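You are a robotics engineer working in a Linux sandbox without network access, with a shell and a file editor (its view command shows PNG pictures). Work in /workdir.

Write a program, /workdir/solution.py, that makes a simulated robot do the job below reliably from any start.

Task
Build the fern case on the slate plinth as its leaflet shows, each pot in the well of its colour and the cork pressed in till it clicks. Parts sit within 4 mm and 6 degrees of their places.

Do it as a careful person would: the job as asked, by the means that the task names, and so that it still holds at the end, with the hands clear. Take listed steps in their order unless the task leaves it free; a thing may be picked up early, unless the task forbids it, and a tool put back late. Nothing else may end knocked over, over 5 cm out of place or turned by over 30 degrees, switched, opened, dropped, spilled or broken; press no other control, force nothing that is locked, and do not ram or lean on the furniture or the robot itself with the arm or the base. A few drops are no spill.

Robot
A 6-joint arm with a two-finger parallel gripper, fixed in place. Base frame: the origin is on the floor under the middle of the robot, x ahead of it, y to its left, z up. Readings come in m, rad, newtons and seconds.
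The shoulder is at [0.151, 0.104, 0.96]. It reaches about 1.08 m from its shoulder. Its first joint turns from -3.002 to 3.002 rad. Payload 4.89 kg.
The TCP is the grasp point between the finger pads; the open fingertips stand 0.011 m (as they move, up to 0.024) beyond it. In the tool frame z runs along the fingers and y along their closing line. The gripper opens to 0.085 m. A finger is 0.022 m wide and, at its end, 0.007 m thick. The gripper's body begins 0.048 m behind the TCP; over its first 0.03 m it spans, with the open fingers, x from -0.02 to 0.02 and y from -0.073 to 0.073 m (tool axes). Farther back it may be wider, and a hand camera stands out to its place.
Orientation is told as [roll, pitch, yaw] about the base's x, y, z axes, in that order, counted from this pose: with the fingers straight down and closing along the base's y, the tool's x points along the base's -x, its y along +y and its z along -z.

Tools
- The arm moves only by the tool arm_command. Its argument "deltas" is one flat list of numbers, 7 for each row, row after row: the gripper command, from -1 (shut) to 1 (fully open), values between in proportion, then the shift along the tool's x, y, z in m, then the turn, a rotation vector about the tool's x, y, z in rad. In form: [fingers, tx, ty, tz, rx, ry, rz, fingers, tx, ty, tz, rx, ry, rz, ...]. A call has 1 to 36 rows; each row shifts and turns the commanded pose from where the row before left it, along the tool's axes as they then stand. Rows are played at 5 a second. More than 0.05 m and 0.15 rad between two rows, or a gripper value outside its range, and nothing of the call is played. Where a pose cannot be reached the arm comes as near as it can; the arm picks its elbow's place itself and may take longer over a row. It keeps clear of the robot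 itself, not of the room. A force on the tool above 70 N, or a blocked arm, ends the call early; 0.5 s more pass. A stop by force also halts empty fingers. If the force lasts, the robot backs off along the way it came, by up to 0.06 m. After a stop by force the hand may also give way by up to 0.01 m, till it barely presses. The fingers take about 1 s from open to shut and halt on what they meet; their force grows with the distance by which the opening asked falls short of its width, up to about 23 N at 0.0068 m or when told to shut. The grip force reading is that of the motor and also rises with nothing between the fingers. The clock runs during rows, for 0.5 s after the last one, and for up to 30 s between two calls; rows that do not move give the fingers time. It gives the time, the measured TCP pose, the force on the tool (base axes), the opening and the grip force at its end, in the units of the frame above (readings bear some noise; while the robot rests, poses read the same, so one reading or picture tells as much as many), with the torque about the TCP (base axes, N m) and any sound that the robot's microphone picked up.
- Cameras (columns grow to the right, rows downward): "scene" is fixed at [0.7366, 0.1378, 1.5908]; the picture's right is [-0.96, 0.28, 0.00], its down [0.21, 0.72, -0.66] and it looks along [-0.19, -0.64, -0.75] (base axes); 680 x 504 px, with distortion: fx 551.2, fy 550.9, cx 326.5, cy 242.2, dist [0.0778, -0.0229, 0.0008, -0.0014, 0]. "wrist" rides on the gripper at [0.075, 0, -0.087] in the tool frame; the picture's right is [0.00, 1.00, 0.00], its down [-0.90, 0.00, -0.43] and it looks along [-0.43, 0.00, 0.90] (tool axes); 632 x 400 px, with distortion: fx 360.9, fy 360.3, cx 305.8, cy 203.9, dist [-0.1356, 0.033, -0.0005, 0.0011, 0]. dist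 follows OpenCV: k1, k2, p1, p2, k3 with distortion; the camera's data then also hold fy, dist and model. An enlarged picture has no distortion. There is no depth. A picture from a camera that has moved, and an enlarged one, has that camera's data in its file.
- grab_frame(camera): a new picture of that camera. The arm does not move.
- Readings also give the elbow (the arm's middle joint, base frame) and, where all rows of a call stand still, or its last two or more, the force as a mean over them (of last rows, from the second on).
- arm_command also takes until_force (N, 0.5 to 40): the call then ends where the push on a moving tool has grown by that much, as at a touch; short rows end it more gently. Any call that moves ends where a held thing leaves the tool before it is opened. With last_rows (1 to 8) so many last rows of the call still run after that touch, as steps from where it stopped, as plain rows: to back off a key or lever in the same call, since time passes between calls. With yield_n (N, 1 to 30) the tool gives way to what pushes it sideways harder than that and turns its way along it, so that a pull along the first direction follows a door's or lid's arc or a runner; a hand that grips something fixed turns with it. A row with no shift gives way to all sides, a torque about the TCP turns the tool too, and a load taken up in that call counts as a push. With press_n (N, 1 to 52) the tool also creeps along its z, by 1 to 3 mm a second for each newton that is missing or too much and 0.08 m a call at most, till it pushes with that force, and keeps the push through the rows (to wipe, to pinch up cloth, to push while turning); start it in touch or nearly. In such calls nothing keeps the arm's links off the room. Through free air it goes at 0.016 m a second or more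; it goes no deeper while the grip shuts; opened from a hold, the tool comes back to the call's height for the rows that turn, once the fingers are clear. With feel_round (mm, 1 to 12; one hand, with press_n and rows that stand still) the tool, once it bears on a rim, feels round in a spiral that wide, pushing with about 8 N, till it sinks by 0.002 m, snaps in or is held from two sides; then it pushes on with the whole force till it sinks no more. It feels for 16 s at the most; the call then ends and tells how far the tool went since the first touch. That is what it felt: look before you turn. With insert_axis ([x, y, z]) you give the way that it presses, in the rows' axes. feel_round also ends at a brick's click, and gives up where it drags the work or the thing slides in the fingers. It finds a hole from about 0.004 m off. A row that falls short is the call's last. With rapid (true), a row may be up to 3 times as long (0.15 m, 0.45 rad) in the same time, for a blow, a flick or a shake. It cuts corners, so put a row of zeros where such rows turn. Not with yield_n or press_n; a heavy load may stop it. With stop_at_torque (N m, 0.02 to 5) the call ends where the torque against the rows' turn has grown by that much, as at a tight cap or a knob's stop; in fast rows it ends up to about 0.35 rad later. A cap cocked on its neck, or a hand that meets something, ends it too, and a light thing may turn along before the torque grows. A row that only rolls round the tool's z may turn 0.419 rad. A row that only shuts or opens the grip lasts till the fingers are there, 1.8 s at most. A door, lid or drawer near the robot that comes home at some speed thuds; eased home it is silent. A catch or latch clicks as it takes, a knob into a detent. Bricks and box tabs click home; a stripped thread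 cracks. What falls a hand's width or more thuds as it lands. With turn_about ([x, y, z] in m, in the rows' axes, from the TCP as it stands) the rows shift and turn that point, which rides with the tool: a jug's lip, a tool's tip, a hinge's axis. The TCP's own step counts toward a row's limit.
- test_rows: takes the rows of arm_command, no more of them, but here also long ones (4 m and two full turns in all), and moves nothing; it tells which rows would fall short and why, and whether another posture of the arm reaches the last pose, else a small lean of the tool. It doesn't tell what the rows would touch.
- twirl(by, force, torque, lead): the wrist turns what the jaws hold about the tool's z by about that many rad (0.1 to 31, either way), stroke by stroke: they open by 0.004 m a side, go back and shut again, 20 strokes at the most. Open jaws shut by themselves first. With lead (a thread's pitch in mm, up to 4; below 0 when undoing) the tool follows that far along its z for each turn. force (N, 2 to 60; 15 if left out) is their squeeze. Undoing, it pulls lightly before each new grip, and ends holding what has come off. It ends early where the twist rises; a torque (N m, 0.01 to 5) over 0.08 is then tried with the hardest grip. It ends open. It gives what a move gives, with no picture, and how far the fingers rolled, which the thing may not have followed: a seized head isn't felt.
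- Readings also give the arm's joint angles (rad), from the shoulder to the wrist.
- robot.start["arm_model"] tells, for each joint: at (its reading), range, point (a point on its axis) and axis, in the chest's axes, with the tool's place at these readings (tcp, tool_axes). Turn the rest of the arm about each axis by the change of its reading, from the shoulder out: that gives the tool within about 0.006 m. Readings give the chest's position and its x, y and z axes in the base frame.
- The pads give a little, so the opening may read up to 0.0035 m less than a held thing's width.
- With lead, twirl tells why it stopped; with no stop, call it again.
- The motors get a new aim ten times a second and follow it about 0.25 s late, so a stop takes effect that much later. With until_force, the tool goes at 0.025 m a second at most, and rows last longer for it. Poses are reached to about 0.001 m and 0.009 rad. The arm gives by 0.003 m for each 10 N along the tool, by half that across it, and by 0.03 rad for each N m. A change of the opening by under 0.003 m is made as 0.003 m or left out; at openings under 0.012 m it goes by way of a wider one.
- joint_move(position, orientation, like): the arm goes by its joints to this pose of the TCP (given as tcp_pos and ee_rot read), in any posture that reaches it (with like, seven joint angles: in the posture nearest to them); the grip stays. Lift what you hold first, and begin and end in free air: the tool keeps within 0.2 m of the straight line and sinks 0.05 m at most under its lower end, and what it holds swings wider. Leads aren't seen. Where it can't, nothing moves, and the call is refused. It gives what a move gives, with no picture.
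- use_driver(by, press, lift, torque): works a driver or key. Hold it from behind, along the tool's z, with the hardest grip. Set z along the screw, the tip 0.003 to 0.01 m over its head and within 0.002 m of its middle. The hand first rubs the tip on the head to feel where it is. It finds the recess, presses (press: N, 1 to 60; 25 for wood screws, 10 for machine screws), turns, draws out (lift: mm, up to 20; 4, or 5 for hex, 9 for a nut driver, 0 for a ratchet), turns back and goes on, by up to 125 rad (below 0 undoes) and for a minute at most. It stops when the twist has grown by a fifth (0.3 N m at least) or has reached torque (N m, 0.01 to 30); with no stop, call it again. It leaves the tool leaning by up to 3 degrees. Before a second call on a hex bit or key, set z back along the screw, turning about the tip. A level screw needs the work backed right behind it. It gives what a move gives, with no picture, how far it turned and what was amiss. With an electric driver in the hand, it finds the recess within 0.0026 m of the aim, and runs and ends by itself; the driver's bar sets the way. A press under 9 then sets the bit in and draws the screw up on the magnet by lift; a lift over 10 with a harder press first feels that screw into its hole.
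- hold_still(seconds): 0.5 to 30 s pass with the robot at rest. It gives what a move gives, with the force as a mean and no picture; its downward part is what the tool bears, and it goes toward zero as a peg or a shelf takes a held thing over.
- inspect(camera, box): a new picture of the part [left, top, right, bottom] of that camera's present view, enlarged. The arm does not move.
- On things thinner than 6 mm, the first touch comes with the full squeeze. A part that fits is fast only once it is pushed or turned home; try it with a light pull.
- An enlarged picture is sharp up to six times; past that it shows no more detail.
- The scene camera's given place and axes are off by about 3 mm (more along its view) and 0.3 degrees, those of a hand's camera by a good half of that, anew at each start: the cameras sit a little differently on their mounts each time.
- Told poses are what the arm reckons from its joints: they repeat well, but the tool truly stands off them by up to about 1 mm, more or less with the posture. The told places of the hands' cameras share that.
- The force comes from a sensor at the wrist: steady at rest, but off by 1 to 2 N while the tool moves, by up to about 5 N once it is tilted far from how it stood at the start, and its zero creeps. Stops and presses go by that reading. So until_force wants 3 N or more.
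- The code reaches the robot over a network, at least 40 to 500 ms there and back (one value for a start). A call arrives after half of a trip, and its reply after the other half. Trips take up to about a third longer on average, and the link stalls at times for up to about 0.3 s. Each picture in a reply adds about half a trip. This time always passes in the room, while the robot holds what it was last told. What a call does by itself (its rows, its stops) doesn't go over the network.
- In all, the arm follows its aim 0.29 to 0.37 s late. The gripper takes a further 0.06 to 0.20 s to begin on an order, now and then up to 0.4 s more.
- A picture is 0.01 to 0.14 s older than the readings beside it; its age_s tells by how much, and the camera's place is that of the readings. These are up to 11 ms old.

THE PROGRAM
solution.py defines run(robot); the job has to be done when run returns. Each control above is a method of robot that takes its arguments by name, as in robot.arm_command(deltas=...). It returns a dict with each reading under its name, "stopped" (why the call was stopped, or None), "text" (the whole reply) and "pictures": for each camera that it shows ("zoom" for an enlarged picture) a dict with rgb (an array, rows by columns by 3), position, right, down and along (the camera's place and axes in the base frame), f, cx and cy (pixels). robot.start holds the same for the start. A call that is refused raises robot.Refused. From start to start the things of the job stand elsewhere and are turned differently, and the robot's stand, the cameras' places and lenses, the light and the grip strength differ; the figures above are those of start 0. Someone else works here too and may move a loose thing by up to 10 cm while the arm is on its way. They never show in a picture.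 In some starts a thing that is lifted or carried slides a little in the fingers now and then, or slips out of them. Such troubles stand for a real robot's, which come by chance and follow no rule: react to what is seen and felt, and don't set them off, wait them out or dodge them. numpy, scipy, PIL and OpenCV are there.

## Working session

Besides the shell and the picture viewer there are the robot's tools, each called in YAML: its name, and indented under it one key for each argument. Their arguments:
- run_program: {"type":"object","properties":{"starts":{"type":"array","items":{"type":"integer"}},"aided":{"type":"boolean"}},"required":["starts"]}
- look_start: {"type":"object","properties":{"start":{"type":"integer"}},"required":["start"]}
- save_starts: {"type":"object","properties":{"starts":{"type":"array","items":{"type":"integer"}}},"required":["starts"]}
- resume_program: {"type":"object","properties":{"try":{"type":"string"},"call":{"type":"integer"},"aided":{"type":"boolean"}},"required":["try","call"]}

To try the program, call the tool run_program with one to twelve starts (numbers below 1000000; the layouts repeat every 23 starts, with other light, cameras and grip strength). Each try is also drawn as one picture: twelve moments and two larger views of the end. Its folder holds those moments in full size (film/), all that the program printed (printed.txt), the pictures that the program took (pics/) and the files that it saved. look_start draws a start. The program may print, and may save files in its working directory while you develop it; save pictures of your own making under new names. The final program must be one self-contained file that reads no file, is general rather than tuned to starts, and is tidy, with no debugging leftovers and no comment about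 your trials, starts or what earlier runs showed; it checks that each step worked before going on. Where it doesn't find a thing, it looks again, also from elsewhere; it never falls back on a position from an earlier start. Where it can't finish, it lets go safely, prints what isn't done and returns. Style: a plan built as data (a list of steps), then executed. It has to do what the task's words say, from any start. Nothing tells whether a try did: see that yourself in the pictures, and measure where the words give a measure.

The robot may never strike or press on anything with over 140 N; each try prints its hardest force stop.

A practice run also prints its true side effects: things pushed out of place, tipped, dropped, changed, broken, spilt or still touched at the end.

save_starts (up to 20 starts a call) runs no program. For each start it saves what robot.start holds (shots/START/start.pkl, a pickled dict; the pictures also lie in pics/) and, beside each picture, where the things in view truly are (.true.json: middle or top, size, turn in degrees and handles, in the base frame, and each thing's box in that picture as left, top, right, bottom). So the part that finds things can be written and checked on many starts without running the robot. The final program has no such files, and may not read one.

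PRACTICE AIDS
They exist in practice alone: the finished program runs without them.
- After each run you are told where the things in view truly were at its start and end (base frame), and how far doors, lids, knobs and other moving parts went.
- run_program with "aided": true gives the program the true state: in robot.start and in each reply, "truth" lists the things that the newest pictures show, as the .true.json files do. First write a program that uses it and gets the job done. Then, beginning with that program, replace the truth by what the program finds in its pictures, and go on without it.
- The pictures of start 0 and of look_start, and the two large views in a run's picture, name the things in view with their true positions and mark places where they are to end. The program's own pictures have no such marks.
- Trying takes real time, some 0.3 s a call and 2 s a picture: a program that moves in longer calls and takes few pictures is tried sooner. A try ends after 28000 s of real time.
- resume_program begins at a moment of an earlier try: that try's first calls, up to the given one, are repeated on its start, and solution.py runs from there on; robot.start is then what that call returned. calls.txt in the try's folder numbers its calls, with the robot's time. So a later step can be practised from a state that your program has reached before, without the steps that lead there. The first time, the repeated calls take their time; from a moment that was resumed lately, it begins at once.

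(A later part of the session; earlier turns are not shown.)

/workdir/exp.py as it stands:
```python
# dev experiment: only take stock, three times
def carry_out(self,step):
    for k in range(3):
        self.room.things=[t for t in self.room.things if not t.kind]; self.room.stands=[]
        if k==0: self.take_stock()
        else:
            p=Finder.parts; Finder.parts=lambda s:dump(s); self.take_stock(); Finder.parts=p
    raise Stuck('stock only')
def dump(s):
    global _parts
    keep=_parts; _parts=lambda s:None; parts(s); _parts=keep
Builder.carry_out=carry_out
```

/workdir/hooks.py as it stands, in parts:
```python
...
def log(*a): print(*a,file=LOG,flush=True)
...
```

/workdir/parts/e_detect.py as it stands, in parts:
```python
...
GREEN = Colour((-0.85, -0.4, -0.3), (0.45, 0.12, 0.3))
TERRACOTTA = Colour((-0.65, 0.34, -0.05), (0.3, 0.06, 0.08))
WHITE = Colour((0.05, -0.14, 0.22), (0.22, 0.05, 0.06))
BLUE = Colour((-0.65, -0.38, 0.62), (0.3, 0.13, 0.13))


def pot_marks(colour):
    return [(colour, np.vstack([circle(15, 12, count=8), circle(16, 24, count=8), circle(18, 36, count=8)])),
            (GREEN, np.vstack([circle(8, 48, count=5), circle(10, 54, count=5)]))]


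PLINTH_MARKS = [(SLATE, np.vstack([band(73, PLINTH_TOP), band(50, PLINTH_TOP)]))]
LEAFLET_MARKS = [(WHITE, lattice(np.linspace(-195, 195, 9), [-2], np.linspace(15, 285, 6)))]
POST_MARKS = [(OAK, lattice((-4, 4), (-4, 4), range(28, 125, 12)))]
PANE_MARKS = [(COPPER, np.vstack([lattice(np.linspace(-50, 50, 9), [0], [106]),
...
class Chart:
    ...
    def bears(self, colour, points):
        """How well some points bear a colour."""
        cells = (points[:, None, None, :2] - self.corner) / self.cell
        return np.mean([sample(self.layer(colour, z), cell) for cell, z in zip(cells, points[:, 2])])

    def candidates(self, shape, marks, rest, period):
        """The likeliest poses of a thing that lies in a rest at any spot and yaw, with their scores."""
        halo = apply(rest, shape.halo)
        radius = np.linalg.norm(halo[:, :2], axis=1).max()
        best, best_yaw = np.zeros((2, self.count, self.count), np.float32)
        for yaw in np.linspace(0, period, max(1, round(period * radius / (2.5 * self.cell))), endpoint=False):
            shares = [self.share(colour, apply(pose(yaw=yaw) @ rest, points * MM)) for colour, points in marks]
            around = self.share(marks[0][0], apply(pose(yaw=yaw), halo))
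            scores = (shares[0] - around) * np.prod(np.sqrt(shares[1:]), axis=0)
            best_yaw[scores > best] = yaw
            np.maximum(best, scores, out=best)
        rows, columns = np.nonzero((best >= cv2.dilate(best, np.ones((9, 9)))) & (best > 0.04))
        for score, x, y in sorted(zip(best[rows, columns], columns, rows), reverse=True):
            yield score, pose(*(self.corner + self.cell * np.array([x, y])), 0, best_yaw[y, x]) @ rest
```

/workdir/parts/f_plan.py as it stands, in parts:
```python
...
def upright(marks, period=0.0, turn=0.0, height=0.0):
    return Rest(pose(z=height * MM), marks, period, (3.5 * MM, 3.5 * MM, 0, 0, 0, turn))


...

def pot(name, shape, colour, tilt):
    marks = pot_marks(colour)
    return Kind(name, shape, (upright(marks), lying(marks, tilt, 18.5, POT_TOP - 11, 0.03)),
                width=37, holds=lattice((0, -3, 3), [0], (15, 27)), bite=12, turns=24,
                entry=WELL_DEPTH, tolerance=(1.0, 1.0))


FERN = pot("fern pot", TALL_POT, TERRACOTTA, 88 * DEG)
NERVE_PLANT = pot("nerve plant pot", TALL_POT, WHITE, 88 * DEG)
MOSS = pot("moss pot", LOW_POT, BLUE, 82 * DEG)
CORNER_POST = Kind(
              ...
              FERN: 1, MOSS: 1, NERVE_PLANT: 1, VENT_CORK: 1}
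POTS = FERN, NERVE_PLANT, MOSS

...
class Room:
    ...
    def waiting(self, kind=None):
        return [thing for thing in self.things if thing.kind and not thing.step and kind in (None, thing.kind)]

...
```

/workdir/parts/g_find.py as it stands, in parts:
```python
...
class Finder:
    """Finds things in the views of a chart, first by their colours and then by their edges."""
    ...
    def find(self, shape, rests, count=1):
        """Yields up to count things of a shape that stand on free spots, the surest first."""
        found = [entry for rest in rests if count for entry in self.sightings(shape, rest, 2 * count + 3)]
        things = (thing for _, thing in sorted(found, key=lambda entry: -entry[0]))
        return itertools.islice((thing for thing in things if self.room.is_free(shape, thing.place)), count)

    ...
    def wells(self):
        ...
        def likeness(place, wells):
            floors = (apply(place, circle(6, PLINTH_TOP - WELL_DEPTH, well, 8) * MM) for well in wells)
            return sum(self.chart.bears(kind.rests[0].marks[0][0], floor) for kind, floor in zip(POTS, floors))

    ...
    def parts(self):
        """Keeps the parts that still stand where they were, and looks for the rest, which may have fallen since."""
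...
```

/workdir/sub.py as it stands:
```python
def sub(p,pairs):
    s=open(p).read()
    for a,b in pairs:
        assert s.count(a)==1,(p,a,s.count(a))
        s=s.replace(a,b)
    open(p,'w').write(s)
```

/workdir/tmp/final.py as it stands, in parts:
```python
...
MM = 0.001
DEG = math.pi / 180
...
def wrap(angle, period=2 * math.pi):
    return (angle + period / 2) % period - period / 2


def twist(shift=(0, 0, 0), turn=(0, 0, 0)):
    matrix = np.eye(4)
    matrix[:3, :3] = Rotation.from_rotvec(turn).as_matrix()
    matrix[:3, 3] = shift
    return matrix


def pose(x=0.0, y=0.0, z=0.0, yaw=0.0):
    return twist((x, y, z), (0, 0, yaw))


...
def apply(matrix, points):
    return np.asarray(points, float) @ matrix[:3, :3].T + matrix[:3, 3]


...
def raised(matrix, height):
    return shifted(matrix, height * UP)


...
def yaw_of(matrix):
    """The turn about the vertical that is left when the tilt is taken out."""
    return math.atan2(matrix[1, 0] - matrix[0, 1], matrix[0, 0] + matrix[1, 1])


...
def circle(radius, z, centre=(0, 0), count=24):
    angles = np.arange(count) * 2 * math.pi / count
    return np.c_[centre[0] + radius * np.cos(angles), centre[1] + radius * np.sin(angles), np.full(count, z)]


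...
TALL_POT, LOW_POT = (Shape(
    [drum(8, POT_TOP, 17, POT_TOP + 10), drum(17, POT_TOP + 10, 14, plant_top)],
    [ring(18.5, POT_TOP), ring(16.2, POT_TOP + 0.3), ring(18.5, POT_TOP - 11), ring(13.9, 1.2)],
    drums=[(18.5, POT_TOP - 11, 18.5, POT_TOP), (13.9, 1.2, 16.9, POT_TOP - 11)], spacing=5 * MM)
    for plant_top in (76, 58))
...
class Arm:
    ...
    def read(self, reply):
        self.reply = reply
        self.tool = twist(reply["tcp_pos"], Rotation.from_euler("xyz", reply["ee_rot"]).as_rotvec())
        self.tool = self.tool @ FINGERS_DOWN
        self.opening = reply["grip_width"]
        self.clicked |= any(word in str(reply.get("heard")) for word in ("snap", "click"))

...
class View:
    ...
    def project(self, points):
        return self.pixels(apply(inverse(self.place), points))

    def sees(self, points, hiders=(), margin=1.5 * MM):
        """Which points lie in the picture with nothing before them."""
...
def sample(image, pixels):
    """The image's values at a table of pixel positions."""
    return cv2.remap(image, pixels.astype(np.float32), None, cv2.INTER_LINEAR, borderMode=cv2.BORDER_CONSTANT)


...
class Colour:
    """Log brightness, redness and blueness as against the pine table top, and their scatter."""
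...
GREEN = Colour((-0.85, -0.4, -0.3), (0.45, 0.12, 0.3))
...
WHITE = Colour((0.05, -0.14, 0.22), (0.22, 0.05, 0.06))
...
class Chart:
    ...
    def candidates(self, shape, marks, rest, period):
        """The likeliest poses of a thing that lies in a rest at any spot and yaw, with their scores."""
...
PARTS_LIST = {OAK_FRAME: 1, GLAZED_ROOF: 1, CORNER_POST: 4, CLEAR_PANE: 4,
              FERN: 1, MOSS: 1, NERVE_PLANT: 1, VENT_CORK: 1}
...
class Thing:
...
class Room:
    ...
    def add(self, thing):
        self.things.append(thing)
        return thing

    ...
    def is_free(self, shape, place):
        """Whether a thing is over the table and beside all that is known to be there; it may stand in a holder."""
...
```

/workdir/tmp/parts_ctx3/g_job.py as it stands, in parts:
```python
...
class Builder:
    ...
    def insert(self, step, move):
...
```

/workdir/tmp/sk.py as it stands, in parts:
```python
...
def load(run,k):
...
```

run_program:
  starts: [13,14,35,36,37,38,39,40]

```text
start 13: the program ran to its end; ended at 117 s after 76 calls; force stops 0; side effects: none; picture: runs/023_start13/film.png
truly, at the start (base frame, m): slate plinth middle [0.588, -0.443, 0.755], turned 123.0 degrees; fern pot middle [0.208, -0.615, 0.778], turned -29.0 degrees; nerve plant pot middle [0.274, -0.773, 0.778], turned -116.0 degrees; moss pot middle [0.236, -0.709, 0.769], turned -154.0 degrees; corner post middle [0.673, -0.131, 0.819], turned -64.0 degrees; corner post middle [0.628, -0.152, 0.819], turned -154.0 degrees; corner post middle [0.583, -0.174, 0.819], turned -154.0 degrees; corner post middle [0.538, -0.196, 0.819], turned 116.0 degrees; clear pane middle [0.79, -0.223, 0.803], turned -29.0 degrees; clear pane middle [0.769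, -0.261, 0.803], turned -29.0 degrees; clear pane middle [0.748, -0.3, 0.803], turned -29.0 degrees; clear pane middle [0.727, -0.338, 0.803], turned -29.0 degrees; oak frame middle [0.329, -0.461, 0.748], turned -131.0 degrees; glazed roof middle [0.469, -0.624, 0.78], turned -161.0 degrees; vent cork middle [0.617, -0.804, 0.753], turned 134.0 degrees
truly, at the end (base frame, m): slate plinth middle [0.588, -0.443, 0.755], turned 123.0 degrees; fern pot middle [0.208, -0.615, 0.778], turned -29.0 degrees; nerve plant pot middle [0.274, -0.773, 0.778], turned -116.0 degrees; moss pot middle [0.236, -0.709, 0.769], turned -154.0 degrees; corner post middle [0.673, -0.131, 0.819], turned -64.0 degrees; corner post middle [0.628, -0.152, 0.819], turned -154.0 degrees; corner post middle [0.583, -0.174, 0.819], turned -154.0 degrees; corner post middle [0.538, -0.196, 0.819], turned 116.0 degrees; clear pane middle [0.79, -0.223, 0.803], turned -29.0 degrees; clear pane middle [0.769, -0.261, 0.803], turned -29.0 degrees; clear pane middle [0.748, -0.3, 0.803], turned -29.0 degrees; clear pane middle [0.727, -0.338, 0.803], turned -29.0 degrees; oak frame middle [0.329, -0.461, 0.748], turned -131.0 degrees; glazed roof middle [0.469, -0.624, 0.78], turned -161.0 degrees; vent cork middle [0.617, -0.804, 0.753], turned 134.0 degrees
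Stopped, for stock only. Not done: fern pot, nerve plant pot, moss pot, front left post, front right post, back right post, back left post, back pane, left pane, front pane, right pane, oak frame, roof, cork.

start 14: the program ran to its end; ended at 116 s after 76 calls; force stops 0; side effects: none; picture: runs/023_start14/film.png
truly, at the start (base frame, m): slate plinth middle [0.627, -0.386, 0.755], turned 129.0 degrees; fern pot middle [0.259, -0.567, 0.778], turned -2.0 degrees; nerve plant pot middle [0.448, -0.215, 0.778], turned -82.0 degrees; moss pot middle [0.463, -0.737, 0.769], turned -86.0 degrees; corner post middle [0.687, -0.04, 0.819], turned -54.0 degrees; corner post middle [0.647, -0.07, 0.819], turned -144.0 degrees; corner post middle [0.606, -0.099, 0.819], turned -144.0 degrees; corner post middle [0.565, -0.128, 0.819], turned 126.0 degrees; clear pane middle [0.842, -0.114, 0.803], turned -14.0 degrees; clear pane middle [0.831, -0.156, 0.803], turned -14.0 degrees; clear pane middle [0.82, -0.199, 0.803], turned -14.0 degrees; clear pane middle [0.809, -0.241, 0.803], turned -14.0 degrees; oak frame middle [0.35, -0.393, 0.748], turned -31.0 degrees; glazed roof middle [0.48, -0.546, 0.78], turned -152.0 degrees; vent cork middle [0.323, -0.632, 0.753], turned 122.0 degrees; post holder middle [0.626, -0.084, 0.753], turned -144.0 degrees
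truly, at the end (base frame, m): slate plinth middle [0.627, -0.386, 0.755], turned 129.0 degrees; fern pot middle [0.259, -0.567, 0.778], turned -2.0 degrees; nerve plant pot middle [0.448, -0.215, 0.778], turned -82.0 degrees; moss pot middle [0.463, -0.737, 0.769], turned -86.0 degrees; corner post middle [0.687, -0.04, 0.819], turned -54.0 degrees; corner post middle [0.647, -0.07, 0.819], turned -144.0 degrees; corner post middle [0.606, -0.099, 0.819], turned -144.0 degrees; corner post middle [0.565, -0.128, 0.819], turned 126.0 degrees; clear pane middle [0.842, -0.114, 0.803], turned -14.0 degrees; clear pane middle [0.831, -0.156, 0.803], turned -14.0 degrees; clear pane middle [0.82, -0.199, 0.803], turned -14.0 degrees; clear pane middle [0.809, -0.241, 0.803], turned -14.0 degrees; oak frame middle [0.35, -0.393, 0.748], turned -31.0 degrees; glazed roof middle [0.48, -0.546, 0.78], turned -152.0 degrees; vent cork middle [0.323, -0.632, 0.753], turned 122.0 degrees
Stopped, for stock only. Not done: fern pot, nerve plant pot, moss pot, front left post, front right post, back right post, back left post, back pane, left pane, front pane, right pane, oak frame, roof, cork.

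start 35: the program ran to its end; ended at 142 s after 76 calls; force stops 0; side effects: none; picture: runs/023_start35/film.png
truly, at the start (base frame, m): slate plinth middle [0.599, -0.377, 0.755], turned 138.0 degrees; fern pot middle [0.334, -0.661, 0.778], turned 56.0 degrees; nerve plant pot middle [0.274, -0.702, 0.778], turned -44.0 degrees; moss pot middle [0.476, -0.793, 0.769], turned 111.0 degrees; corner post middle [0.688, -0.08, 0.819], turned -62.0 degrees; corner post middle [0.644, -0.103, 0.819], turned -152.0 degrees; corner post middle [0.6, -0.126, 0.819], turned -152.0 degrees; corner post middle [0.555, -0.15, 0.819], turned 118.0 degrees; clear pane middle [0.814, -0.23, 0.803], turned -49.0 degrees; clear pane middle [0.781, -0.259, 0.803], turned -49.0 degrees; clear pane middle [0.748, -0.288, 0.803], turned -49.0 degrees; clear pane middle [0.715, -0.317, 0.803], turned -49.0 degrees; oak frame middle [0.291, -0.446, 0.748], turned -156.0 degrees; glazed roof middle [0.478, -0.55, 0.78], turned -140.0 degrees; vent cork middle [0.388, -0.632, 0.753], turned 37.0 degrees; post holder middle [0.622, -0.115, 0.753], turned -152.0 degrees
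truly, at the end (base frame, m): slate plinth middle [0.599, -0.377, 0.755], turned 138.0 degrees; fern pot middle [0.334, -0.661, 0.778], turned 56.0 degrees; nerve plant pot middle [0.274, -0.702, 0.778], turned -44.0 degrees; moss pot middle [0.476, -0.793, 0.769], turned 111.0 degrees; corner post middle [0.688, -0.08, 0.819], turned -62.0 degrees; corner post middle [0.644, -0.103, 0.819], turned -152.0 degrees; corner post middle [0.6, -0.126, 0.819], turned -152.0 degrees; corner post middle [0.555, -0.15, 0.819], turned 118.0 degrees; clear pane middle [0.814, -0.23, 0.803], turned -49.0 degrees; clear pane middle [0.781, -0.259, 0.803], turned -49.0 degrees; clear pane middle [0.748, -0.288, 0.803], turned -49.0 degrees; clear pane middle [0.715, -0.317, 0.803], turned -49.0 degrees; oak frame middle [0.291, -0.446, 0.748], turned -156.0 degrees; glazed roof middle [0.478, -0.55, 0.78], turned -140.0 degrees; vent cork middle [0.388, -0.632, 0.753], turned 37.0 degrees
Stopped, for stock only. Not done: fern pot, nerve plant pot, moss pot, front left post, front right post, back right post, back left post, back pane, left pane, front pane, right pane, oak frame, roof, cork.

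start 36: the program ran to its end; ended at 120 s after 76 calls; force stops 0; side effects: none; picture: runs/023_start36/film.png
truly, at the start (base frame, m): slate plinth middle [0.588, -0.444, 0.755], turned 123.0 degrees; fern pot middle [0.208, -0.615, 0.778], turned -29.0 degrees; nerve plant pot middle [0.274, -0.773, 0.778], turned -116.0 degrees; moss pot middle [0.236, -0.709, 0.769], turned -154.0 degrees; corner post middle [0.673, -0.131, 0.819], turned -64.0 degrees; corner post middle [0.628, -0.152, 0.819], turned -154.0 degrees; corner post middle [0.583, -0.174, 0.819], turned -154.0 degrees; corner post middle [0.538, -0.196, 0.819], turned 116.0 degrees; clear pane middle [0.79, -0.223, 0.803], turned -29.0 degrees; clear pane middle [0.769, -0.261, 0.803], turned -29.0 degrees; clear pane middle [0.748, -0.3, 0.803], turned -29.0 degrees; clear pane middle [0.727, -0.338, 0.803], turned -29.0 degrees; oak frame middle [0.329, -0.461, 0.748], turned -131.0 degrees; glazed roof middle [0.469, -0.624, 0.78], turned -161.0 degrees; vent cork middle [0.617, -0.804, 0.753], turned 134.0 degrees; post holder middle [0.605, -0.163, 0.753], turned -154.0 degrees
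truly, at the end (base frame, m): slate plinth middle [0.588, -0.444, 0.755], turned 123.0 degrees; fern pot middle [0.208, -0.615, 0.778], turned -29.0 degrees; nerve plant pot middle [0.274, -0.773, 0.778], turned -116.0 degrees; moss pot middle [0.236, -0.709, 0.769], turned -154.0 degrees; corner post middle [0.673, -0.131, 0.819], turned -64.0 degrees; corner post middle [0.628, -0.152, 0.819], turned -154.0 degrees; corner post middle [0.583, -0.174, 0.819], turned -154.0 degrees; corner post middle [0.538, -0.196, 0.819], turned 116.0 degrees; clear pane middle [0.79, -0.223, 0.803], turned -29.0 degrees; clear pane middle [0.769, -0.261, 0.803], turned -29.0 degrees; clear pane middle [0.748, -0.3, 0.803], turned -29.0 degrees; clear pane middle [0.727, -0.338, 0.803], turned -29.0 degrees; oak frame middle [0.329, -0.461, 0.748], turned -131.0 degrees; glazed roof middle [0.469, -0.624, 0.78], turned -161.0 degrees; vent cork middle [0.617, -0.804, 0.753], turned 134.0 degrees
Stopped, for stock only. Not done: fern pot, nerve plant pot, moss pot, front left post, front right post, back right post, back left post, back pane, left pane, front pane, right pane, oak frame, roof, cork.

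start 37: the program ran to its end; ended at 123 s after 76 calls; force stops 0; side effects: none; picture: runs/023_start37/film.png
truly, at the start (base frame, m): slate plinth middle [0.627, -0.386, 0.755], turned 129.0 degrees; fern pot middle [0.259, -0.567, 0.778], turned -2.0 degrees; nerve plant pot middle [0.448, -0.215, 0.778], turned -82.0 degrees; moss pot middle [0.463, -0.737, 0.769], turned -86.0 degrees; corner post middle [0.687, -0.04, 0.819], turned -54.0 degrees; corner post middle [0.647, -0.069, 0.819], turned -144.0 degrees; corner post middle [0.606, -0.099, 0.819], turned -144.0 degrees; corner post middle [0.565, -0.128, 0.819], turned 126.0 degrees; clear pane middle [0.842, -0.113, 0.803], turned -14.0 degrees; clear pane middle [0.831, -0.156, 0.803], turned -14.0 degrees; clear pane middle [0.82, -0.199, 0.803], turned -14.0 degrees; clear pane middle [0.809, -0.241, 0.803], turned -14.0 degrees; oak frame middle [0.35, -0.392, 0.748], turned -31.0 degrees; glazed roof middle [0.48, -0.545, 0.78], turned -152.0 degrees; vent cork middle [0.323, -0.632, 0.753], turned 123.0 degrees
truly, at the end (base frame, m): slate plinth middle [0.627, -0.386, 0.755], turned 129.0 degrees; fern pot middle [0.259, -0.567, 0.778], turned -2.0 degrees; nerve plant pot middle [0.448, -0.215, 0.778], turned -82.0 degrees; moss pot middle [0.463, -0.737, 0.769], turned -86.0 degrees; corner post middle [0.687, -0.04, 0.819], turned -54.0 degrees; corner post middle [0.647, -0.069, 0.819], turned -144.0 degrees; corner post middle [0.606, -0.099, 0.819], turned -144.0 degrees; corner post middle [0.565, -0.128, 0.819], turned 126.0 degrees; clear pane middle [0.842, -0.113, 0.803], turned -14.0 degrees; clear pane middle [0.831, -0.156, 0.803], turned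 -14.0 degrees; clear pane middle [0.82, -0.199, 0.803], turned -14.0 degrees; clear pane middle [0.809, -0.241, 0.803], turned -14.0 degrees; oak frame middle [0.35, -0.392, 0.748], turned -31.0 degrees; glazed roof middle [0.48, -0.545, 0.78], turned -152.0 degrees; vent cork middle [0.323, -0.632, 0.753], turned 123.0 degrees
Stopped, for stock only. Not done: fern pot, nerve plant pot, moss pot, front left post, front right post, back right post, back left post, back pane, left pane, front pane, right pane, oak frame, roof, cork.

start 38: the program ran to its end; ended at 116 s after 76 calls; force stops 0; side effects: none; picture: runs/023_start38/film.png
truly, at the start (base frame, m): slate plinth middle [0.668, -0.463, 0.755], turned 23.0 degrees; fern pot middle [0.483, -0.768, 0.778], turned 123.0 degrees; nerve plant pot middle [0.244, -0.55, 0.778], turned 120.0 degrees; moss pot middle [0.342, -0.798, 0.769], turned 26.0 degrees; corner post middle [0.775, -0.148, 0.819], turned -55.0 degrees; corner post middle [0.734, -0.177, 0.819], turned -145.0 degrees; corner post middle [0.693, -0.206, 0.819], turned -145.0 degrees; corner post middle [0.652, -0.235, 0.819], turned 125.0 degrees; clear pane middle [0.911, -0.265, 0.803], turned -52.0 degrees; clear pane middle [0.876, -0.292, 0.803], turned -52.0 degrees; clear pane middle [0.841, -0.319, 0.803], turned -52.0 degrees; clear pane middle [0.807, -0.346, 0.803], turned -52.0 degrees; oak frame middle [0.373, -0.515, 0.748], turned -133.0 degrees; glazed roof middle [0.532, -0.624, 0.78], turned -139.0 degrees; vent cork middle [0.313, -0.631, 0.753], turned -12.0 degrees
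truly, at the end (base frame, m): slate plinth middle [0.668, -0.463, 0.755], turned 23.0 degrees; fern pot middle [0.483, -0.768, 0.778], turned 123.0 degrees; nerve plant pot middle [0.244, -0.55, 0.778], turned 120.0 degrees; moss pot middle [0.342, -0.798, 0.769], turned 26.0 degrees; corner post middle [0.775, -0.148, 0.819], turned -55.0 degrees; corner post middle [0.734, -0.177, 0.819], turned -145.0 degrees; corner post middle [0.693, -0.206, 0.819], turned -145.0 degrees; corner post middle [0.652, -0.235, 0.819], turned 125.0 degrees; clear pane middle [0.911, -0.265, 0.803], turned -52.0 degrees; clear pane middle [0.876, -0.292, 0.803], turned -52.0 degrees; clear pane middle [0.841, -0.319, 0.803], turned -52.0 degrees; clear pane middle [0.807, -0.346, 0.803], turned -52.0 degrees; oak frame middle [0.373, -0.515, 0.748], turned -133.0 degrees; glazed roof middle [0.532, -0.624, 0.78], turned -139.0 degrees; vent cork middle [0.313, -0.631, 0.753], turned -12.0 degrees
Stopped, for stock only. Not done: fern pot, nerve plant pot, moss pot, front left post, front right post, back right post, back left post, back pane, left pane, front pane, right pane, oak frame, roof, cork.

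start 39: the program ran to its end; ended at 141 s after 76 calls; force stops 0; side effects: none; picture: runs/023_start39/film.png
truly, at the start (base frame, m): slate plinth middle [0.572, -0.448, 0.755], turned -125.0 degrees; fern pot middle [0.186, -0.714, 0.778], turned 14.0 degrees; nerve plant pot middle [0.674, -0.553, 0.778], turned -170.0 degrees; moss pot middle [0.314, -0.787, 0.769], turned -1.0 degrees; corner post middle [0.729, -0.159, 0.819], turned -50.0 degrees; corner post middle [0.691, -0.191, 0.819], turned -140.0 degrees; corner post middle [0.652, -0.223, 0.819], turned -140.0 degrees; corner post middle [0.614, -0.255, 0.819], turned 130.0 degrees; clear pane middle [0.869, -0.303, 0.803], turned -30.0 degrees; clear pane middle [0.848, -0.341, 0.803], turned -30.0 degrees; clear pane middle [0.826, -0.379, 0.803], turned -30.0 degrees; clear pane middle [0.804, -0.418, 0.803], turned -30.0 degrees; oak frame middle [0.362, -0.557, 0.748], turned -44.0 degrees; glazed roof middle [0.496, -0.691, 0.78], turned -157.0 degrees; vent cork middle [0.419, -0.801, 0.753], turned -84.0 degrees
truly, at the end (base frame, m): slate plinth middle [0.572, -0.448, 0.755], turned -125.0 degrees; fern pot middle [0.186, -0.714, 0.778], turned 14.0 degrees; nerve plant pot middle [0.674, -0.553, 0.778], turned -170.0 degrees; moss pot middle [0.314, -0.787, 0.769], turned -1.0 degrees; corner post middle [0.729, -0.159, 0.819], turned -50.0 degrees; corner post middle [0.691, -0.191, 0.819], turned -140.0 degrees; corner post middle [0.652, -0.223, 0.819], turned -140.0 degrees; corner post middle [0.614, -0.255, 0.819], turned 130.0 degrees; clear pane middle [0.869, -0.303, 0.803], turned -30.0 degrees; clear pane middle [0.848, -0.341, 0.803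], turned -30.0 degrees; clear pane middle [0.826, -0.379, 0.803], turned -30.0 degrees; clear pane middle [0.804, -0.418, 0.803], turned -30.0 degrees; oak frame middle [0.362, -0.557, 0.748], turned -44.0 degrees; glazed roof middle [0.496, -0.691, 0.78], turned -157.0 degrees; vent cork middle [0.419, -0.801, 0.753], turned -84.0 degrees
Stopped, for stock only. Not done: fern pot, nerve plant pot, moss pot, front left post, front right post, back right post, back left post, back pane, left pane, front pane, right pane, oak frame, roof, cork.

start 40: the program ran to its end; ended at 117 s after 76 calls; force stops 0; side effects: none; picture: runs/023_start40/film.png
truly, at the start (base frame, m): slate plinth middle [0.762, -0.404, 0.755], turned -38.0 degrees; fern pot middle [0.4, -0.603, 0.778], turned -150.0 degrees; nerve plant pot middle [0.504, -0.711, 0.778], turned 43.0 degrees; moss pot middle [0.342, -0.549, 0.769], turned -55.0 degrees; corner post middle [0.797, -0.173, 0.819], turned -49.0 degrees; corner post middle [0.759, -0.206, 0.819], turned -139.0 degrees; corner post middle [0.721, -0.238, 0.819], turned -139.0 degrees; corner post middle [0.683, -0.271, 0.819], turned 131.0 degrees; clear pane middle [0.95, -0.205, 0.803], turned -45.0 degrees; clear pane middle [0.919, -0.236, 0.803], turned -45.0 degrees; clear pane middle [0.888, -0.267, 0.803], turned -45.0 degrees; clear pane middle [0.858, -0.299, 0.803], turned -45.0 degrees; oak frame middle [0.535, -0.441, 0.748], turned -128.0 degrees; glazed roof middle [0.656, -0.57, 0.78], turned -141.0 degrees; vent cork middle [0.67, -0.746, 0.753], turned 140.0 degrees; post holder middle [0.74, -0.222, 0.753], turned -139.0 degrees
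truly, at the end (base frame, m): slate plinth middle [0.762, -0.404, 0.755], turned -38.0 degrees; fern pot middle [0.4, -0.603, 0.778], turned -150.0 degrees; nerve plant pot middle [0.504, -0.711, 0.778], turned 43.0 degrees; moss pot middle [0.342, -0.549, 0.769], turned -55.0 degrees; corner post middle [0.797, -0.173, 0.819], turned -49.0 degrees; corner post middle [0.759, -0.206, 0.819], turned -139.0 degrees; corner post middle [0.721, -0.238, 0.819], turned -139.0 degrees; corner post middle [0.683, -0.271, 0.819], turned 131.0 degrees; clear pane middle [0.95, -0.205, 0.803], turned -45.0 degrees; clear pane middle [0.919, -0.236, 0.803], turned -45.0 degrees; clear pane middle [0.888, -0.267, 0.803], turned -45.0 degrees; clear pane middle [0.858, -0.299, 0.803], turned -45.0 degrees; oak frame middle [0.535, -0.441, 0.748], turned -128.0 degrees; glazed roof middle [0.656, -0.57, 0.78], turned -141.0 degrees; vent cork middle [0.67, -0.746, 0.753], turned 140.0 degrees
Stopped, for stock only. Not done: fern pot, nerve plant pot, moss pot, front left post, front right post, back right post, back left post, back pane, left pane, front pane, right pane, oak frame, roof, cork.
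```

```bash
cd /workdir; rm exp.py; for r in 13 14 36 37 39; do echo == $r; grep "cand.*POT\|stock.*pot\|calibrate plinth" runs/023_start$r/log.txt | cut -c1-170; done; grep -c "stock " runs/023*/log.txt; for d in runs/023*; do awk '/= take_stock/{n++} n==1 && /^      stock/{c++} END{print c}' $d/log.txt; done | tr '\n' ' '
```

```text
== 13
  = calibrate plinth (587.87 -444.89 740.57 | 0.00 0.00 123.11) mount (-1.34 1.02 -0.70 | 0.09 -0.11 -0.04) walls [(-49, 1.19), (-135, 0.47)]
   cand097 TALL_POT col 0.33 sup 0.80 n 432 at 0.2071 -0.6168 0.7792 yaw 0.0
   cand098 LOW_POT col 0.27 sup 0.75 n 521 at 0.2347 -0.7106 0.7702 yaw 0.0
   cand099 TALL_POT col 0.32 sup 0.33 n 175 at 1.0441 -0.1906 0.7792 yaw 0.0
   cand100 TALL_POT col 0.16 sup 0.19 n 44 at 1.1930 -0.1742 0.7792 yaw 0.0
   cand101 TALL_POT col 0.13 sup 0.15 n 293 at 1.1178 -0.2647 0.7792 yaw 0.0
   cand102 TALL_POT col 0.12 sup 0.16 n 255 at 1.1343 -0.2612 0.7792 yaw 0.0
   cand103 TALL_POT col 0.12 sup 0.18 n 274 at 1.0632 -0.2390 0.7792 yaw 0.0
      stock fern pot 0.2071 -0.6168 0.7792 yaw 0.0 tilt 0
      stock moss pot 0.2347 -0.7106 0.7702 yaw 0.0 tilt 0
== 14
  = calibrate plinth (626.34 -387.07 739.08 | 0.00 0.00 128.63) mount (2.04 0.25 1.39 | -0.17 -0.08 0.21) walls [(-140, 0.33), (-133, 0.4)]
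   cand097 TALL_POT col 0.30 sup 0.76 n 271 at 0.2567 -0.5687 0.7777 yaw 0.0
   cand098 LOW_POT col 0.19 sup 0.72 n 532 at 0.4613 -0.7388 0.7687 yaw 0.0
   cand099 TALL_POT col 0.33 sup 0.37 n 311 at 1.0784 -0.0848 0.7777 yaw 0.0
   cand100 TALL_POT col 0.20 sup 0.18 n 113 at 1.1717 -0.0166 0.7777 yaw 0.0
   cand101 TALL_POT col 0.20 sup 0.25 n 61 at 1.1459 0.0007 0.7777 yaw 0.0
   cand102 TALL_POT col 0.18 sup 0.11 n 297 at 1.1402 -0.1769 0.7777 yaw 0.0
   cand103 TALL_POT col 0.18 sup 0.69 n 297 at 0.4469 -0.2165 0.7777 yaw 0.0
      stock fern pot 0.2567 -0.5687 0.7777 yaw 0.0 tilt 0
      stock moss pot 0.4613 -0.7388 0.7687 yaw 0.0 tilt 0
      stock nerve plant pot 0.4469 -0.2165 0.7777 yaw 0.0 tilt 0
== 36
  = calibrate plinth (587.98 -445.04 740.09 | 0.00 0.00 123.26) mount (-1.08 1.36 1.08 | 0.05 0.26 -0.15) walls [(-51, 1.19), (-143, 0.39), (-135, 0.48)]
   cand097 TALL_POT col 0.30 sup 0.73 n 445 at 0.2079 -0.6178 0.7787 yaw 0.0
   cand098 LOW_POT col 0.26 sup 0.72 n 546 at 0.2355 -0.7111 0.7697 yaw 0.0
   cand099 TALL_POT col 0.28 sup 0.31 n 209 at 1.0206 -0.1986 0.7787 yaw 0.0
   cand100 TALL_POT col 0.22 sup 0.38 n 88 at 1.1105 -0.1150 0.7787 yaw 0.0
   cand101 TALL_POT col 0.18 sup 0.19 n 82 at 1.1775 -0.2328 0.7787 yaw 0.0
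   cand102 TALL_POT col 0.17 sup 0.35 n 77 at 1.1712 -0.0579 0.7787 yaw 0.0
   cand103 TALL_POT col 0.16 sup 0.09 n 253 at 1.1088 -0.2829 0.7787 yaw 0.0
      stock fern pot 0.2079 -0.6178 0.7787 yaw 0.0 tilt 0
      stock moss pot 0.2355 -0.7111 0.7697 yaw 0.0 tilt 0
== 37
  = calibrate plinth (627.97 -387.12 740.37 | 0.00 0.00 128.66) mount (2.29 -0.70 1.59 | 0.00 -0.07 0.11) walls [(-139, 0.32), (-135, 0.38)]
   cand097 TALL_POT col 0.31 sup 0.74 n 356 at 0.2595 -0.5692 0.7790 yaw 0.0
   cand098 LOW_POT col 0.19 sup 0.70 n 377 at 0.4630 -0.7388 0.7700 yaw 0.0
   cand099 TALL_POT col 0.29 sup 0.28 n 499 at 1.0637 -0.0901 0.7790 yaw 0.0
   cand100 TALL_POT col 0.21 sup 0.19 n 130 at 1.1428 -0.0174 0.7790 yaw 0.0
   cand101 TALL_POT col 0.16 sup 0.10 n 185 at 1.1541 -0.1892 0.7790 yaw 0.0
   cand102 TALL_POT col 0.15 sup 0.64 n 329 at 0.4493 -0.2167 0.7790 yaw 0.0
   cand103 TALL_POT col 0.14 sup 0.17 n 105 at 1.3290 -0.1601 0.7790 yaw 0.0
      stock fern pot 0.2595 -0.5692 0.7790 yaw 0.0 tilt 0
      stock moss pot 0.4630 -0.7388 0.7700 yaw 0.0 tilt 0
      stock nerve plant pot 0.4493 -0.2167 0.7790 yaw 0.0 tilt 0
== 39
  = calibrate plinth (572.83 -449.13 740.72 | -0.00 -0.00 -125.02) mount (0.40 1.60 -1.70 | 0.11 0.06 -0.02) walls [(-46, 1.26), (-134, 0.48)]
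   cand097 TALL_POT col 0.31 sup 0.77 n 319 at 0.1862 -0.7166 0.7793 yaw 0.0
   cand098 LOW_POT col 0.23 sup 0.74 n 262 at 0.3151 -0.7886 0.7703 yaw 0.0
   cand099 TALL_POT col 0.31 sup 0.32 n 516 at 1.0919 -0.2643 0.7793 yaw 0.0
   cand100 TALL_POT col 0.24 sup 0.70 n 795 at 0.6753 -0.5547 0.7793 yaw 0.0
   cand101 TALL_POT col 0.20 sup 0.41 n 98 at 1.3104 -0.3076 0.7793 yaw 0.0
   cand102 TALL_POT col 0.19 sup 0.24 n 63 at 1.3060 -0.3613 0.7793 yaw 0.0
   cand103 TALL_POT col 0.16 sup 0.26 n 112 at 1.2992 -0.3026 0.7793 yaw 0.0
      stock fern pot 0.1862 -0.7166 0.7793 yaw 0.0 tilt 0
      stock moss pot 0.3151 -0.7886 0.7703 yaw 0.0 tilt 0
      stock nerve plant pot 0.6753 -0.5547 0.7793 yaw 0.0 tilt 0
runs/023_start13/log.txt:16
runs/023_start14/log.txt:17
runs/023_start35/log.txt:17
runs/023_start36/log.txt:16
runs/023_start37/log.txt:17
runs/023_start38/log.txt:17
runs/023_start39/log.txt:17
runs/023_start40/log.txt:17
13 14 14 13 14 14 14 14 
```

```bash
cd /workdir; cat > tmp/ds.py <<'EOF'
# dataset of surveys with the true places of the upright parts
exec(open('/workdir/tmp/sk.py').read().split("if __name__=='__main__'")[0])
import re,os
np.set_printoptions(precision=2,suppress=True,linewidth=160)
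def stock(run,k=0):
    s=open(f'/workdir/runs/{run}/log.txt').read().split('= take_stock')[1+k].split('\n>')[0]
    return [(m[0],np.array(m[1:4],float),float(m[4])*DEG,int(m[5])) for m in re.findall(r'stock (\D+?) (\S+) (\S+) (\S+) yaw (\S+) tilt (\d+)',s)]
def surveys():
    for dd in sorted(glob.glob('/workdir/runs/02[0-3]*')):
        if not os.path.exists(dd+'/stock1.pkl'): continue
        run=dd.split('/')[-1]; st=stock(run)
        if run[-2:] in('13','36') and run[:3]=='023': st.append(('nerve plant pot',np.array([0.274,-0.774,0.779]),0,0))
        for k in (1,2,3) if run[:3]=='023' else (1,): yield run,k,st
EOF
cat > tmp/q7.py <<'EOF'
exec(open('/workdir/tmp/ds.py').read())
leaf=[];flank={}
for run,k,st in surveys():
    if k>1: continue
    room,chart,d=load(run,k)
    for n,P,_,_ in st:
        if n!='nerve plant pot': continue
        for v,t in zip(chart.views,chart.tints):
            base=np.r_[P[:2],room.table]
            pts=base+np.vstack([circle(r,z,count=12) for r in (3,7,11) for z in (52,58,64)])*MM
            if v.sees(pts).all(): leaf.append(sample(t,v.project(pts)[None])[0])
            e=v.eye-base; a=math.atan2(e[1],e[0]); el=math.degrees(math.atan2(e[2],np.hypot(*e[:2])))
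            pts=base+np.array([[r*math.cos(a+b),r*math.sin(a+b),z] for b in(-.6,0,.6) for r,z in((15,12),(16,22),(18.5,36))])*MM
            if v.sees(pts).all() and el<66: flank.setdefault('scene' if v.size[0]>660 else 'wrist',[]).append(sample(t,v.project(pts)[None])[0])
leaf=np.vstack(leaf); print(len(leaf))
pink=leaf[(leaf[:,1]>0.1)&(leaf[:,2]>0.25)]; print('pink',len(pink)/len(leaf),pink.mean(0),pink.std(0),np.percentile(pink,[10,50,90],axis=0))
g=leaf[leaf[:,1]<-0.25]; print('green',len(g)/len(leaf),g.mean(0),g.std(0))
for k,f in flank.items():
    f=np.vstack(f); print(k,len(f),f.mean(0),f.std(0),np.percentile(f,[10,50,90],axis=0))
H,_,_=np.histogram2d(leaf[:,2],leaf[:,1],bins=[np.arange(-.3,.8,.1),np.arange(-.7,.7,.1)]); print(np.arange(-.7,.7,.1)); print(H.astype(int))
EOF
python tmp/q7.py
```

```text
8748
pink 0.14929126657521719 [-0.56  0.2   0.31] [0.22 0.06 0.04] [[-0.84  0.13  0.26]
 [-0.53  0.2   0.3 ]
 [-0.33  0.28  0.36]]
green 0.395976223136717 [-0.65 -0.39  0.  ] [0.35 0.09 0.07]
scene 360 [-0.25 -0.08  0.13] [0.21 0.05 0.07] [[-0.56 -0.13  0.07]
 [-0.23 -0.08  0.15]
 [ 0.02 -0.03  0.2 ]]
wrist 288 [-0.16 -0.07  0.13] [0.17 0.04 0.05] [[-0.38 -0.12  0.06]
 [-0.14 -0.07  0.14]
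 [ 0.06 -0.01  0.2 ]]
[-0.7 -0.6 -0.5 -0.4 -0.3 -0.2 -0.1 -0.   0.1  0.2  0.3  0.4  0.5  0.6]
[[  0   6   4   0   0   0   0   0   0   0   0   0   0]
 [ 36  94  52  30  12   1   1   0   0   0   0   0   0]
 [  8 429 517 365 199  64  23   4   0   0   0   0   0]
 [  0   4 357 807 767 508 158  34   4   0   0   0   0]
 [  0   0   3 110 233 467 695 439  69   5   1   0   0]
 [  0   0   0   0   0   6 101 547 766  92   2   0   0]
 [  0   0   0   0   0   0   5  19 148 508  46   0   0]
 [  0   0   0   0   0   0   0   0   0   1   1   0   0]
 [  0   0   0   0   0   0   0   0   0   0   0   0   0]
 [  0   0   0   0   0   0   0   0   0   0   0   0   0]]
```

```bash
cd /workdir; cat > tmp/q8.py <<'EOF'
exec(open('/workdir/tmp/ds.py').read())
flank=np.vstack([circle(15, 12, count=8), circle(16, 24, count=8), circle(18, 36, count=8)])
low=np.vstack([circle(8, 48, count=5), circle(10, 54, count=5)])
high=np.vstack([circle(5, 54, count=4), circle(10, 60, count=6), circle(5, 66, count=4)])
PINK=Colour((-0.55,0.15,0.28),(0.3,0.09,0.06)); W2=Colour((-0.1,-0.1,0.17),(0.25,0.05,0.065))
V={'old':[(WHITE,flank),(GREEN,low)],'w2':[(W2,flank),(GREEN,low)],'w2+pink':[(W2,flank),(PINK,high)],'w2+g+pink':[(W2,flank),(GREEN,low),(PINK,high)],'pink+g':[(PINK,high),(GREEN,low)],'pink+g+w':[(PINK,high),(GREEN,low),(W2,flank)]}
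res={k:[] for k in V}
for run,k,st in surveys():
    room,chart,d=load(run,k); P=[p for n,p,_,_ in st if n=='nerve plant pot'][0]
    for n,p,yaw,_ in st:
        if n not in('nerve plant pot','cork'): sh=KN[n].shape; room.add(Thing(sh,pose(*p,yaw)@twist(-sh.middle)))
    for name,marks in V.items():
        c=[(s,np.linalg.norm(apply(p,TALL_POT.middle)-P)) for s,p in itertools.islice(((s,p) for s,p in chart.candidates(TALL_POT,marks,pose(z=room.table),0) if room.is_free(TALL_POT,p)),12)]
        t=max([(s,e) for s,e in c if e<0.012],default=(0,0)); f=max([s for s,e in c if e>0.03],default=0.04)
        res[name].append((t[0],f,t[0]/f,t[1]*1e3))
for k,v in res.items(): v=np.array(v); print(k,len(v),'true min %.2f med %.2f  false max %.2f  ratio min %.2f med %.2f  err max %.1f mean %.1f'%(v[:,0].min(),np.median(v[:,0]),v[:,1].max(),v[:,2].min(),np.median(v[:,2]),v[:,3].max(),v[:,3].mean()))
EOF
time python tmp/q8.py
```

```text
old 38 true min 0.00 med 0.22  false max 0.37  ratio min 0.00 med 0.68  err max 7.3 mean 2.8
w2 38 true min 0.18 med 0.27  false max 0.33  ratio min 0.63 med 1.21  err max 7.8 mean 3.4
w2+pink 38 true min 0.11 med 0.21  false max 0.18  ratio min 0.90 med 1.57  err max 9.5 mean 4.5
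w2+g+pink 38 true min 0.10 med 0.14  false max 0.06  ratio min 1.85 med 2.84  err max 10.6 mean 4.2
pink+g 38 true min 0.00 med 0.23  false max 0.12  ratio min 0.00 med 3.40  err max 11.2 mean 5.5
pink+g+w 38 true min 0.00 med 0.15  false max 0.10  ratio min 0.00 med 2.85  err max 11.2 mean 5.3
real	2m2.334s
user	2m11.366s
sys	0m5.450s
```

```bash
cd /workdir; cat > tmp/q8.py <<'EOF'
exec(open('/workdir/tmp/ds.py').read())
flank=np.vstack([circle(15, 12, count=8), circle(16, 24, count=8), circle(18, 36, count=8)])
low=np.vstack([circle(8, 48, count=5), circle(10, 54, count=5)])
high=np.vstack([circle(5, 54, count=4), circle(10, 60, count=6), circle(5, 66, count=4)])
wide=np.vstack([circle(7, 54, count=4), circle(13, 60, count=8), circle(7, 66, count=4)])
PINK=Colour((-0.55,0.15,0.28),(0.3,0.09,0.06)); W2=Colour((-0.1,-0.1,0.17),(0.25,0.05,0.065))
G2=Colour((-0.65,-0.35,0),(0.35,0.12,0.1))
V={'low':[(W2,flank),(GREEN,low),(PINK,low)],'wide':[(W2,flank),(GREEN,low),(PINK,wide)],'wide2':[(W2,flank),(GREEN,wide),(PINK,wide)],'high2':[(W2,flank),(GREEN,high),(PINK,high)]}
res={k:[] for k in V}; allk={}
for run,k,st in surveys():
    room,chart,d=load(run,k); base=list(room.things)
    if sys.argv[1]=='a':
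        P=[p for n,p,_,_ in st if n=='nerve plant pot'][0]
        for n,p,yaw,_ in st:
            if n not in('nerve plant pot','cork'): sh=KN[n].shape; room.add(Thing(sh,pose(*p,yaw)@twist(-sh.middle)))
        for name,marks in V.items():
            c=[(s,np.linalg.norm(apply(p,TALL_POT.middle)-P)) for s,p in itertools.islice(((s,p) for s,p in chart.candidates(TALL_POT,marks,pose(z=room.table),0) if room.is_free(TALL_POT,p)),12)]
            t=max([(s,e) for s,e in c if e<0.014],default=(0,0)); f=max([s for s,e in c if e>0.03],default=0.04)
            res[name].append((t[0],f,t[0]/f,t[1]*1e3))
    else:
        for kind in PARTS_LIST:
            Ps=[p for n,p,_,_ in st if n==kind.name]; r=kind.rests[0]
            c=[(s,apply(p,kind.shape.middle)) for s,p in itertools.islice(((s,p) for s,p in chart.candidates(kind.shape,r.marks,raised(r.place,room.table),r.period) if room.is_free(kind.shape,p)),20)]
            f=max([s for s,p in c if min(np.linalg.norm(p-P) for P in Ps)>0.02],default=0.04)
            for P in Ps:
                t=max([(s,np.linalg.norm(p-P),i) for i,(s,p) in enumerate(c) if np.linalg.norm(p-P)<0.014],default=(0,0,99))
                allk.setdefault(kind.name,[]).append((t[0],f,t[0]/f,t[1]*1e3))
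            for n,p,yaw,_ in st:
                if n==kind.name: sh=KN[n].shape; room.add(Thing(sh,pose(*p,yaw)@twist(-sh.middle)))
for k,v in (res if sys.argv[1]=='a' else allk).items(): v=np.array(v); print(k,len(v),'true min %.2f med %.2f  false max %.2f  ratio min %.2f med %.2f  err max %.1f mean %.1f'%(v[:,0].min(),np.median(v[:,0]),v[:,1].max(),v[:,2].min(),np.median(v[:,2]),v[:,3].max(),v[:,3].mean()))
EOF
export OMP_NUM_THREADS=1; (python tmp/q8.py a > tmp/a.txt &) ; timeout 560 python tmp/q8.py b; cat tmp/a.txt
```

```text
oak frame 38 true min 0.44 med 0.58  false max 0.42  ratio min 1.40 med 1.65  err max 10.1 mean 4.3
roof 38 true min 0.51 med 0.57  false max 0.28  ratio min 2.01 med 2.47  err max 8.1 mean 3.6
corner post 152 true min 0.00 med 0.55  false max 0.58  ratio min 0.00 med 1.67  err max 12.7 mean 4.8
pane 152 true min 0.39 med 0.54  false max 0.45  ratio min 1.10 med 1.56  err max 5.5 mean 2.4
fern pot 38 true min 0.29 med 0.32  false max 0.04  ratio min 7.15 med 8.12  err max 5.8 mean 2.7
moss pot 38 true min 0.17 med 0.23  false max 0.06  ratio min 3.90 med 5.64  err max 7.3 mean 3.9
nerve plant pot 38 true min 0.07 med 0.22  false max 0.37  ratio min 0.27 med 0.68  err max 7.8 mean 3.0
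cork 38 true min 0.52 med 0.81  false max 0.46  ratio min 1.49 med 2.60  err max 4.2 mean 2.4
low 38 true min 0.06 med 0.12  false max 0.06  ratio min 1.53 med 2.51  err max 10.6 mean 4.4
wide 38 true min 0.10 med 0.14  false max 0.06  ratio min 1.69 med 2.62  err max 10.6 mean 4.2
wide2 38 true min 0.09 med 0.13  false max 0.07  ratio min 1.65 med 2.41  err max 9.5 mean 3.4
high2 38 true min 0.09 med 0.13  false max 0.07  ratio min 1.53 med 2.48  err max 8.0 mean 3.8
```

```bash
cd /workdir; cat > tmp/e1.py <<'EOF'
import sys; sys.path.insert(0,'/workdir')
from sub import sub
sub('/workdir/parts/e_detect.py',[
("""TERRACOTTA = Colour""","""PINK = Colour((-0.55, 0.15, 0.28), (0.3, 0.09, 0.06))
TERRACOTTA = Colour"""),
("""BLUE = Colour""","""SHADED_WHITE = Colour((-0.1, -0.1, 0.17), (0.25, 0.05, 0.065))
BLUE = Colour"""),
("""

def pot_marks(colour):
    return [(colour, np.vstack([circle(15, 12, count=8), circle(16, 24, count=8), circle(18, 36, count=8)])),
            (GREEN, np.vstack([circle(8, 48, count=5), circle(10, 54, count=5)]))]


PLINTH_MARKS""","""
POT_WALL = np.vstack([circle(15, 12, count=8), circle(16, 24, count=8), circle(18, 36, count=8)])
LOW_LEAVES = np.vstack([circle(8, 48, count=5), circle(10, 54, count=5)])
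HIGH_LEAVES = np.vstack([circle(7, 54, count=4), circle(13, 60, count=8), circle(7, 66, count=4)])
FERN_MARKS = [(TERRACOTTA, POT_WALL), (GREEN, LOW_LEAVES)]
NERVE_PLANT_MARKS = [(SHADED_WHITE, POT_WALL), (GREEN, HIGH_LEAVES), (PINK, HIGH_LEAVES)]
MOSS_MARKS = [(BLUE, POT_WALL), (GREEN, LOW_LEAVES)]
PLINTH_MARKS"""),
("(best > 0.04)","(best > 0.03)"),
])
sub('/workdir/parts/f_plan.py',[
("""def pot(name, shape, colour, tilt):
    marks = pot_marks(colour)
""","""def pot(name, shape, marks, tilt):
"""),
("TALL_POT, TERRACOTTA,","TALL_POT, FERN_MARKS,"),("TALL_POT, WHITE,","TALL_POT, NERVE_PLANT_MARKS,"),("LOW_POT, BLUE,","LOW_POT, MOSS_MARKS,"),
("POTS = FERN, NERVE_PLANT, MOSS","POTS = {FERN: TERRACOTTA, NERVE_PLANT: WHITE, MOSS: BLUE}"),
("(3.5 * MM, 3.5 * MM, 0, 0, 0, turn))","(4 * MM, 4 * MM, 0, 0, 0, turn))"),
])
sub('/workdir/parts/g_find.py',[
("self.chart.bears(kind.rests[0].marks[0][0], floor) for kind, floor in zip(POTS, floors))","self.chart.bears(colour, floor) for colour, floor in zip(POTS.values(), floors))"),
("2 * count + 3","2 * count + 6"),
])
EOF
python tmp/e1.py
cat > tmp/q9.py <<'EOF'
exec(open('/workdir/tmp/ds.py').read())
for i,(run,k,st) in enumerate(surveys()):
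    if i%2!=int(sys.argv[1]): continue
    room,chart,d=load(run,k); t0=time.process_time(); Finder(room,chart).parts(); msg=[]
    for n,P,yaw,_ in st:
        c=[(np.linalg.norm(t.middle-P),abs(wrap(yaw_of(t.place)-yaw,t.shape.period)) if t.shape.period else 0) for t in room.waiting(KN[n])]
        e,a=min(c,default=(9,0))
        if e>0.004 or a>0.1: msg.append('%s %.1f mm %.0f deg'%(n,e*1e3,a/DEG))
    print(run,k,len(room.waiting()),'%.0fs'%(time.process_time()-t0),msg,flush=True)
EOF
export OMP_NUM_THREADS=1; (python tmp/q9.py 0 > tmp/a.txt 2>&1 &) ; python tmp/q9.py 1 > tmp/b.txt 2>&1; sleep 20; cat tmp/a.txt tmp/b.txt
```

```text
020_start102 1 14 20s []
020_start116 1 14 20s []
020_start119 1 14 20s []
021_start117 1 14 20s []
021_start122 1 14 21s []
021_start124 1 14 19s []
021_start126 1 14 21s []
023_start13 1 14 21s []
023_start13 3 14 21s ['corner post 0.3 mm 89 deg']
023_start14 2 14 21s []
023_start35 1 14 20s []
023_start35 3 14 20s []
023_start36 2 13 22s ['corner post 0.5 mm 88 deg', 'cork 9000.0 mm 0 deg']
023_start37 1 14 18s []
023_start37 3 14 20s []
023_start38 2 14 21s ['corner post 0.3 mm 90 deg']
023_start39 1 14 20s []
023_start39 3 14 21s ['corner post 0.4 mm 90 deg']
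023_start40 2 14 20s ['corner post 0.1 mm 88 deg', 'corner post 0.4 mm 90 deg', 'corner post 0.1 mm 91 deg']
020_start115 1 14 22s []
020_start118 1 14 18s []
020_start121 1 14 20s []
021_start120 1 14 21s []
021_start123 1 14 19s []
021_start125 1 14 20s []
021_start138 1 14 20s []
023_start13 2 14 22s ['corner post 0.2 mm 89 deg', 'corner post 0.1 mm 88 deg']
023_start14 1 14 17s []
023_start14 3 14 19s []
023_start35 2 14 22s []
023_start36 1 14 18s []
023_start36 3 14 19s []
023_start37 2 14 20s ['corner post 0.1 mm 88 deg', 'corner post 0.4 mm 91 deg']
023_start38 1 14 19s []
023_start38 3 14 19s ['corner post 0.1 mm 91 deg', 'corner post 0.2 mm 91 deg']
023_start39 2 14 22s ['corner post 0.4 mm 90 deg']
023_start40 1 14 24s []
023_start40 3 14 24s ['corner post 0.3 mm 90 deg', 'corner post 0.1 mm 90 deg']
```

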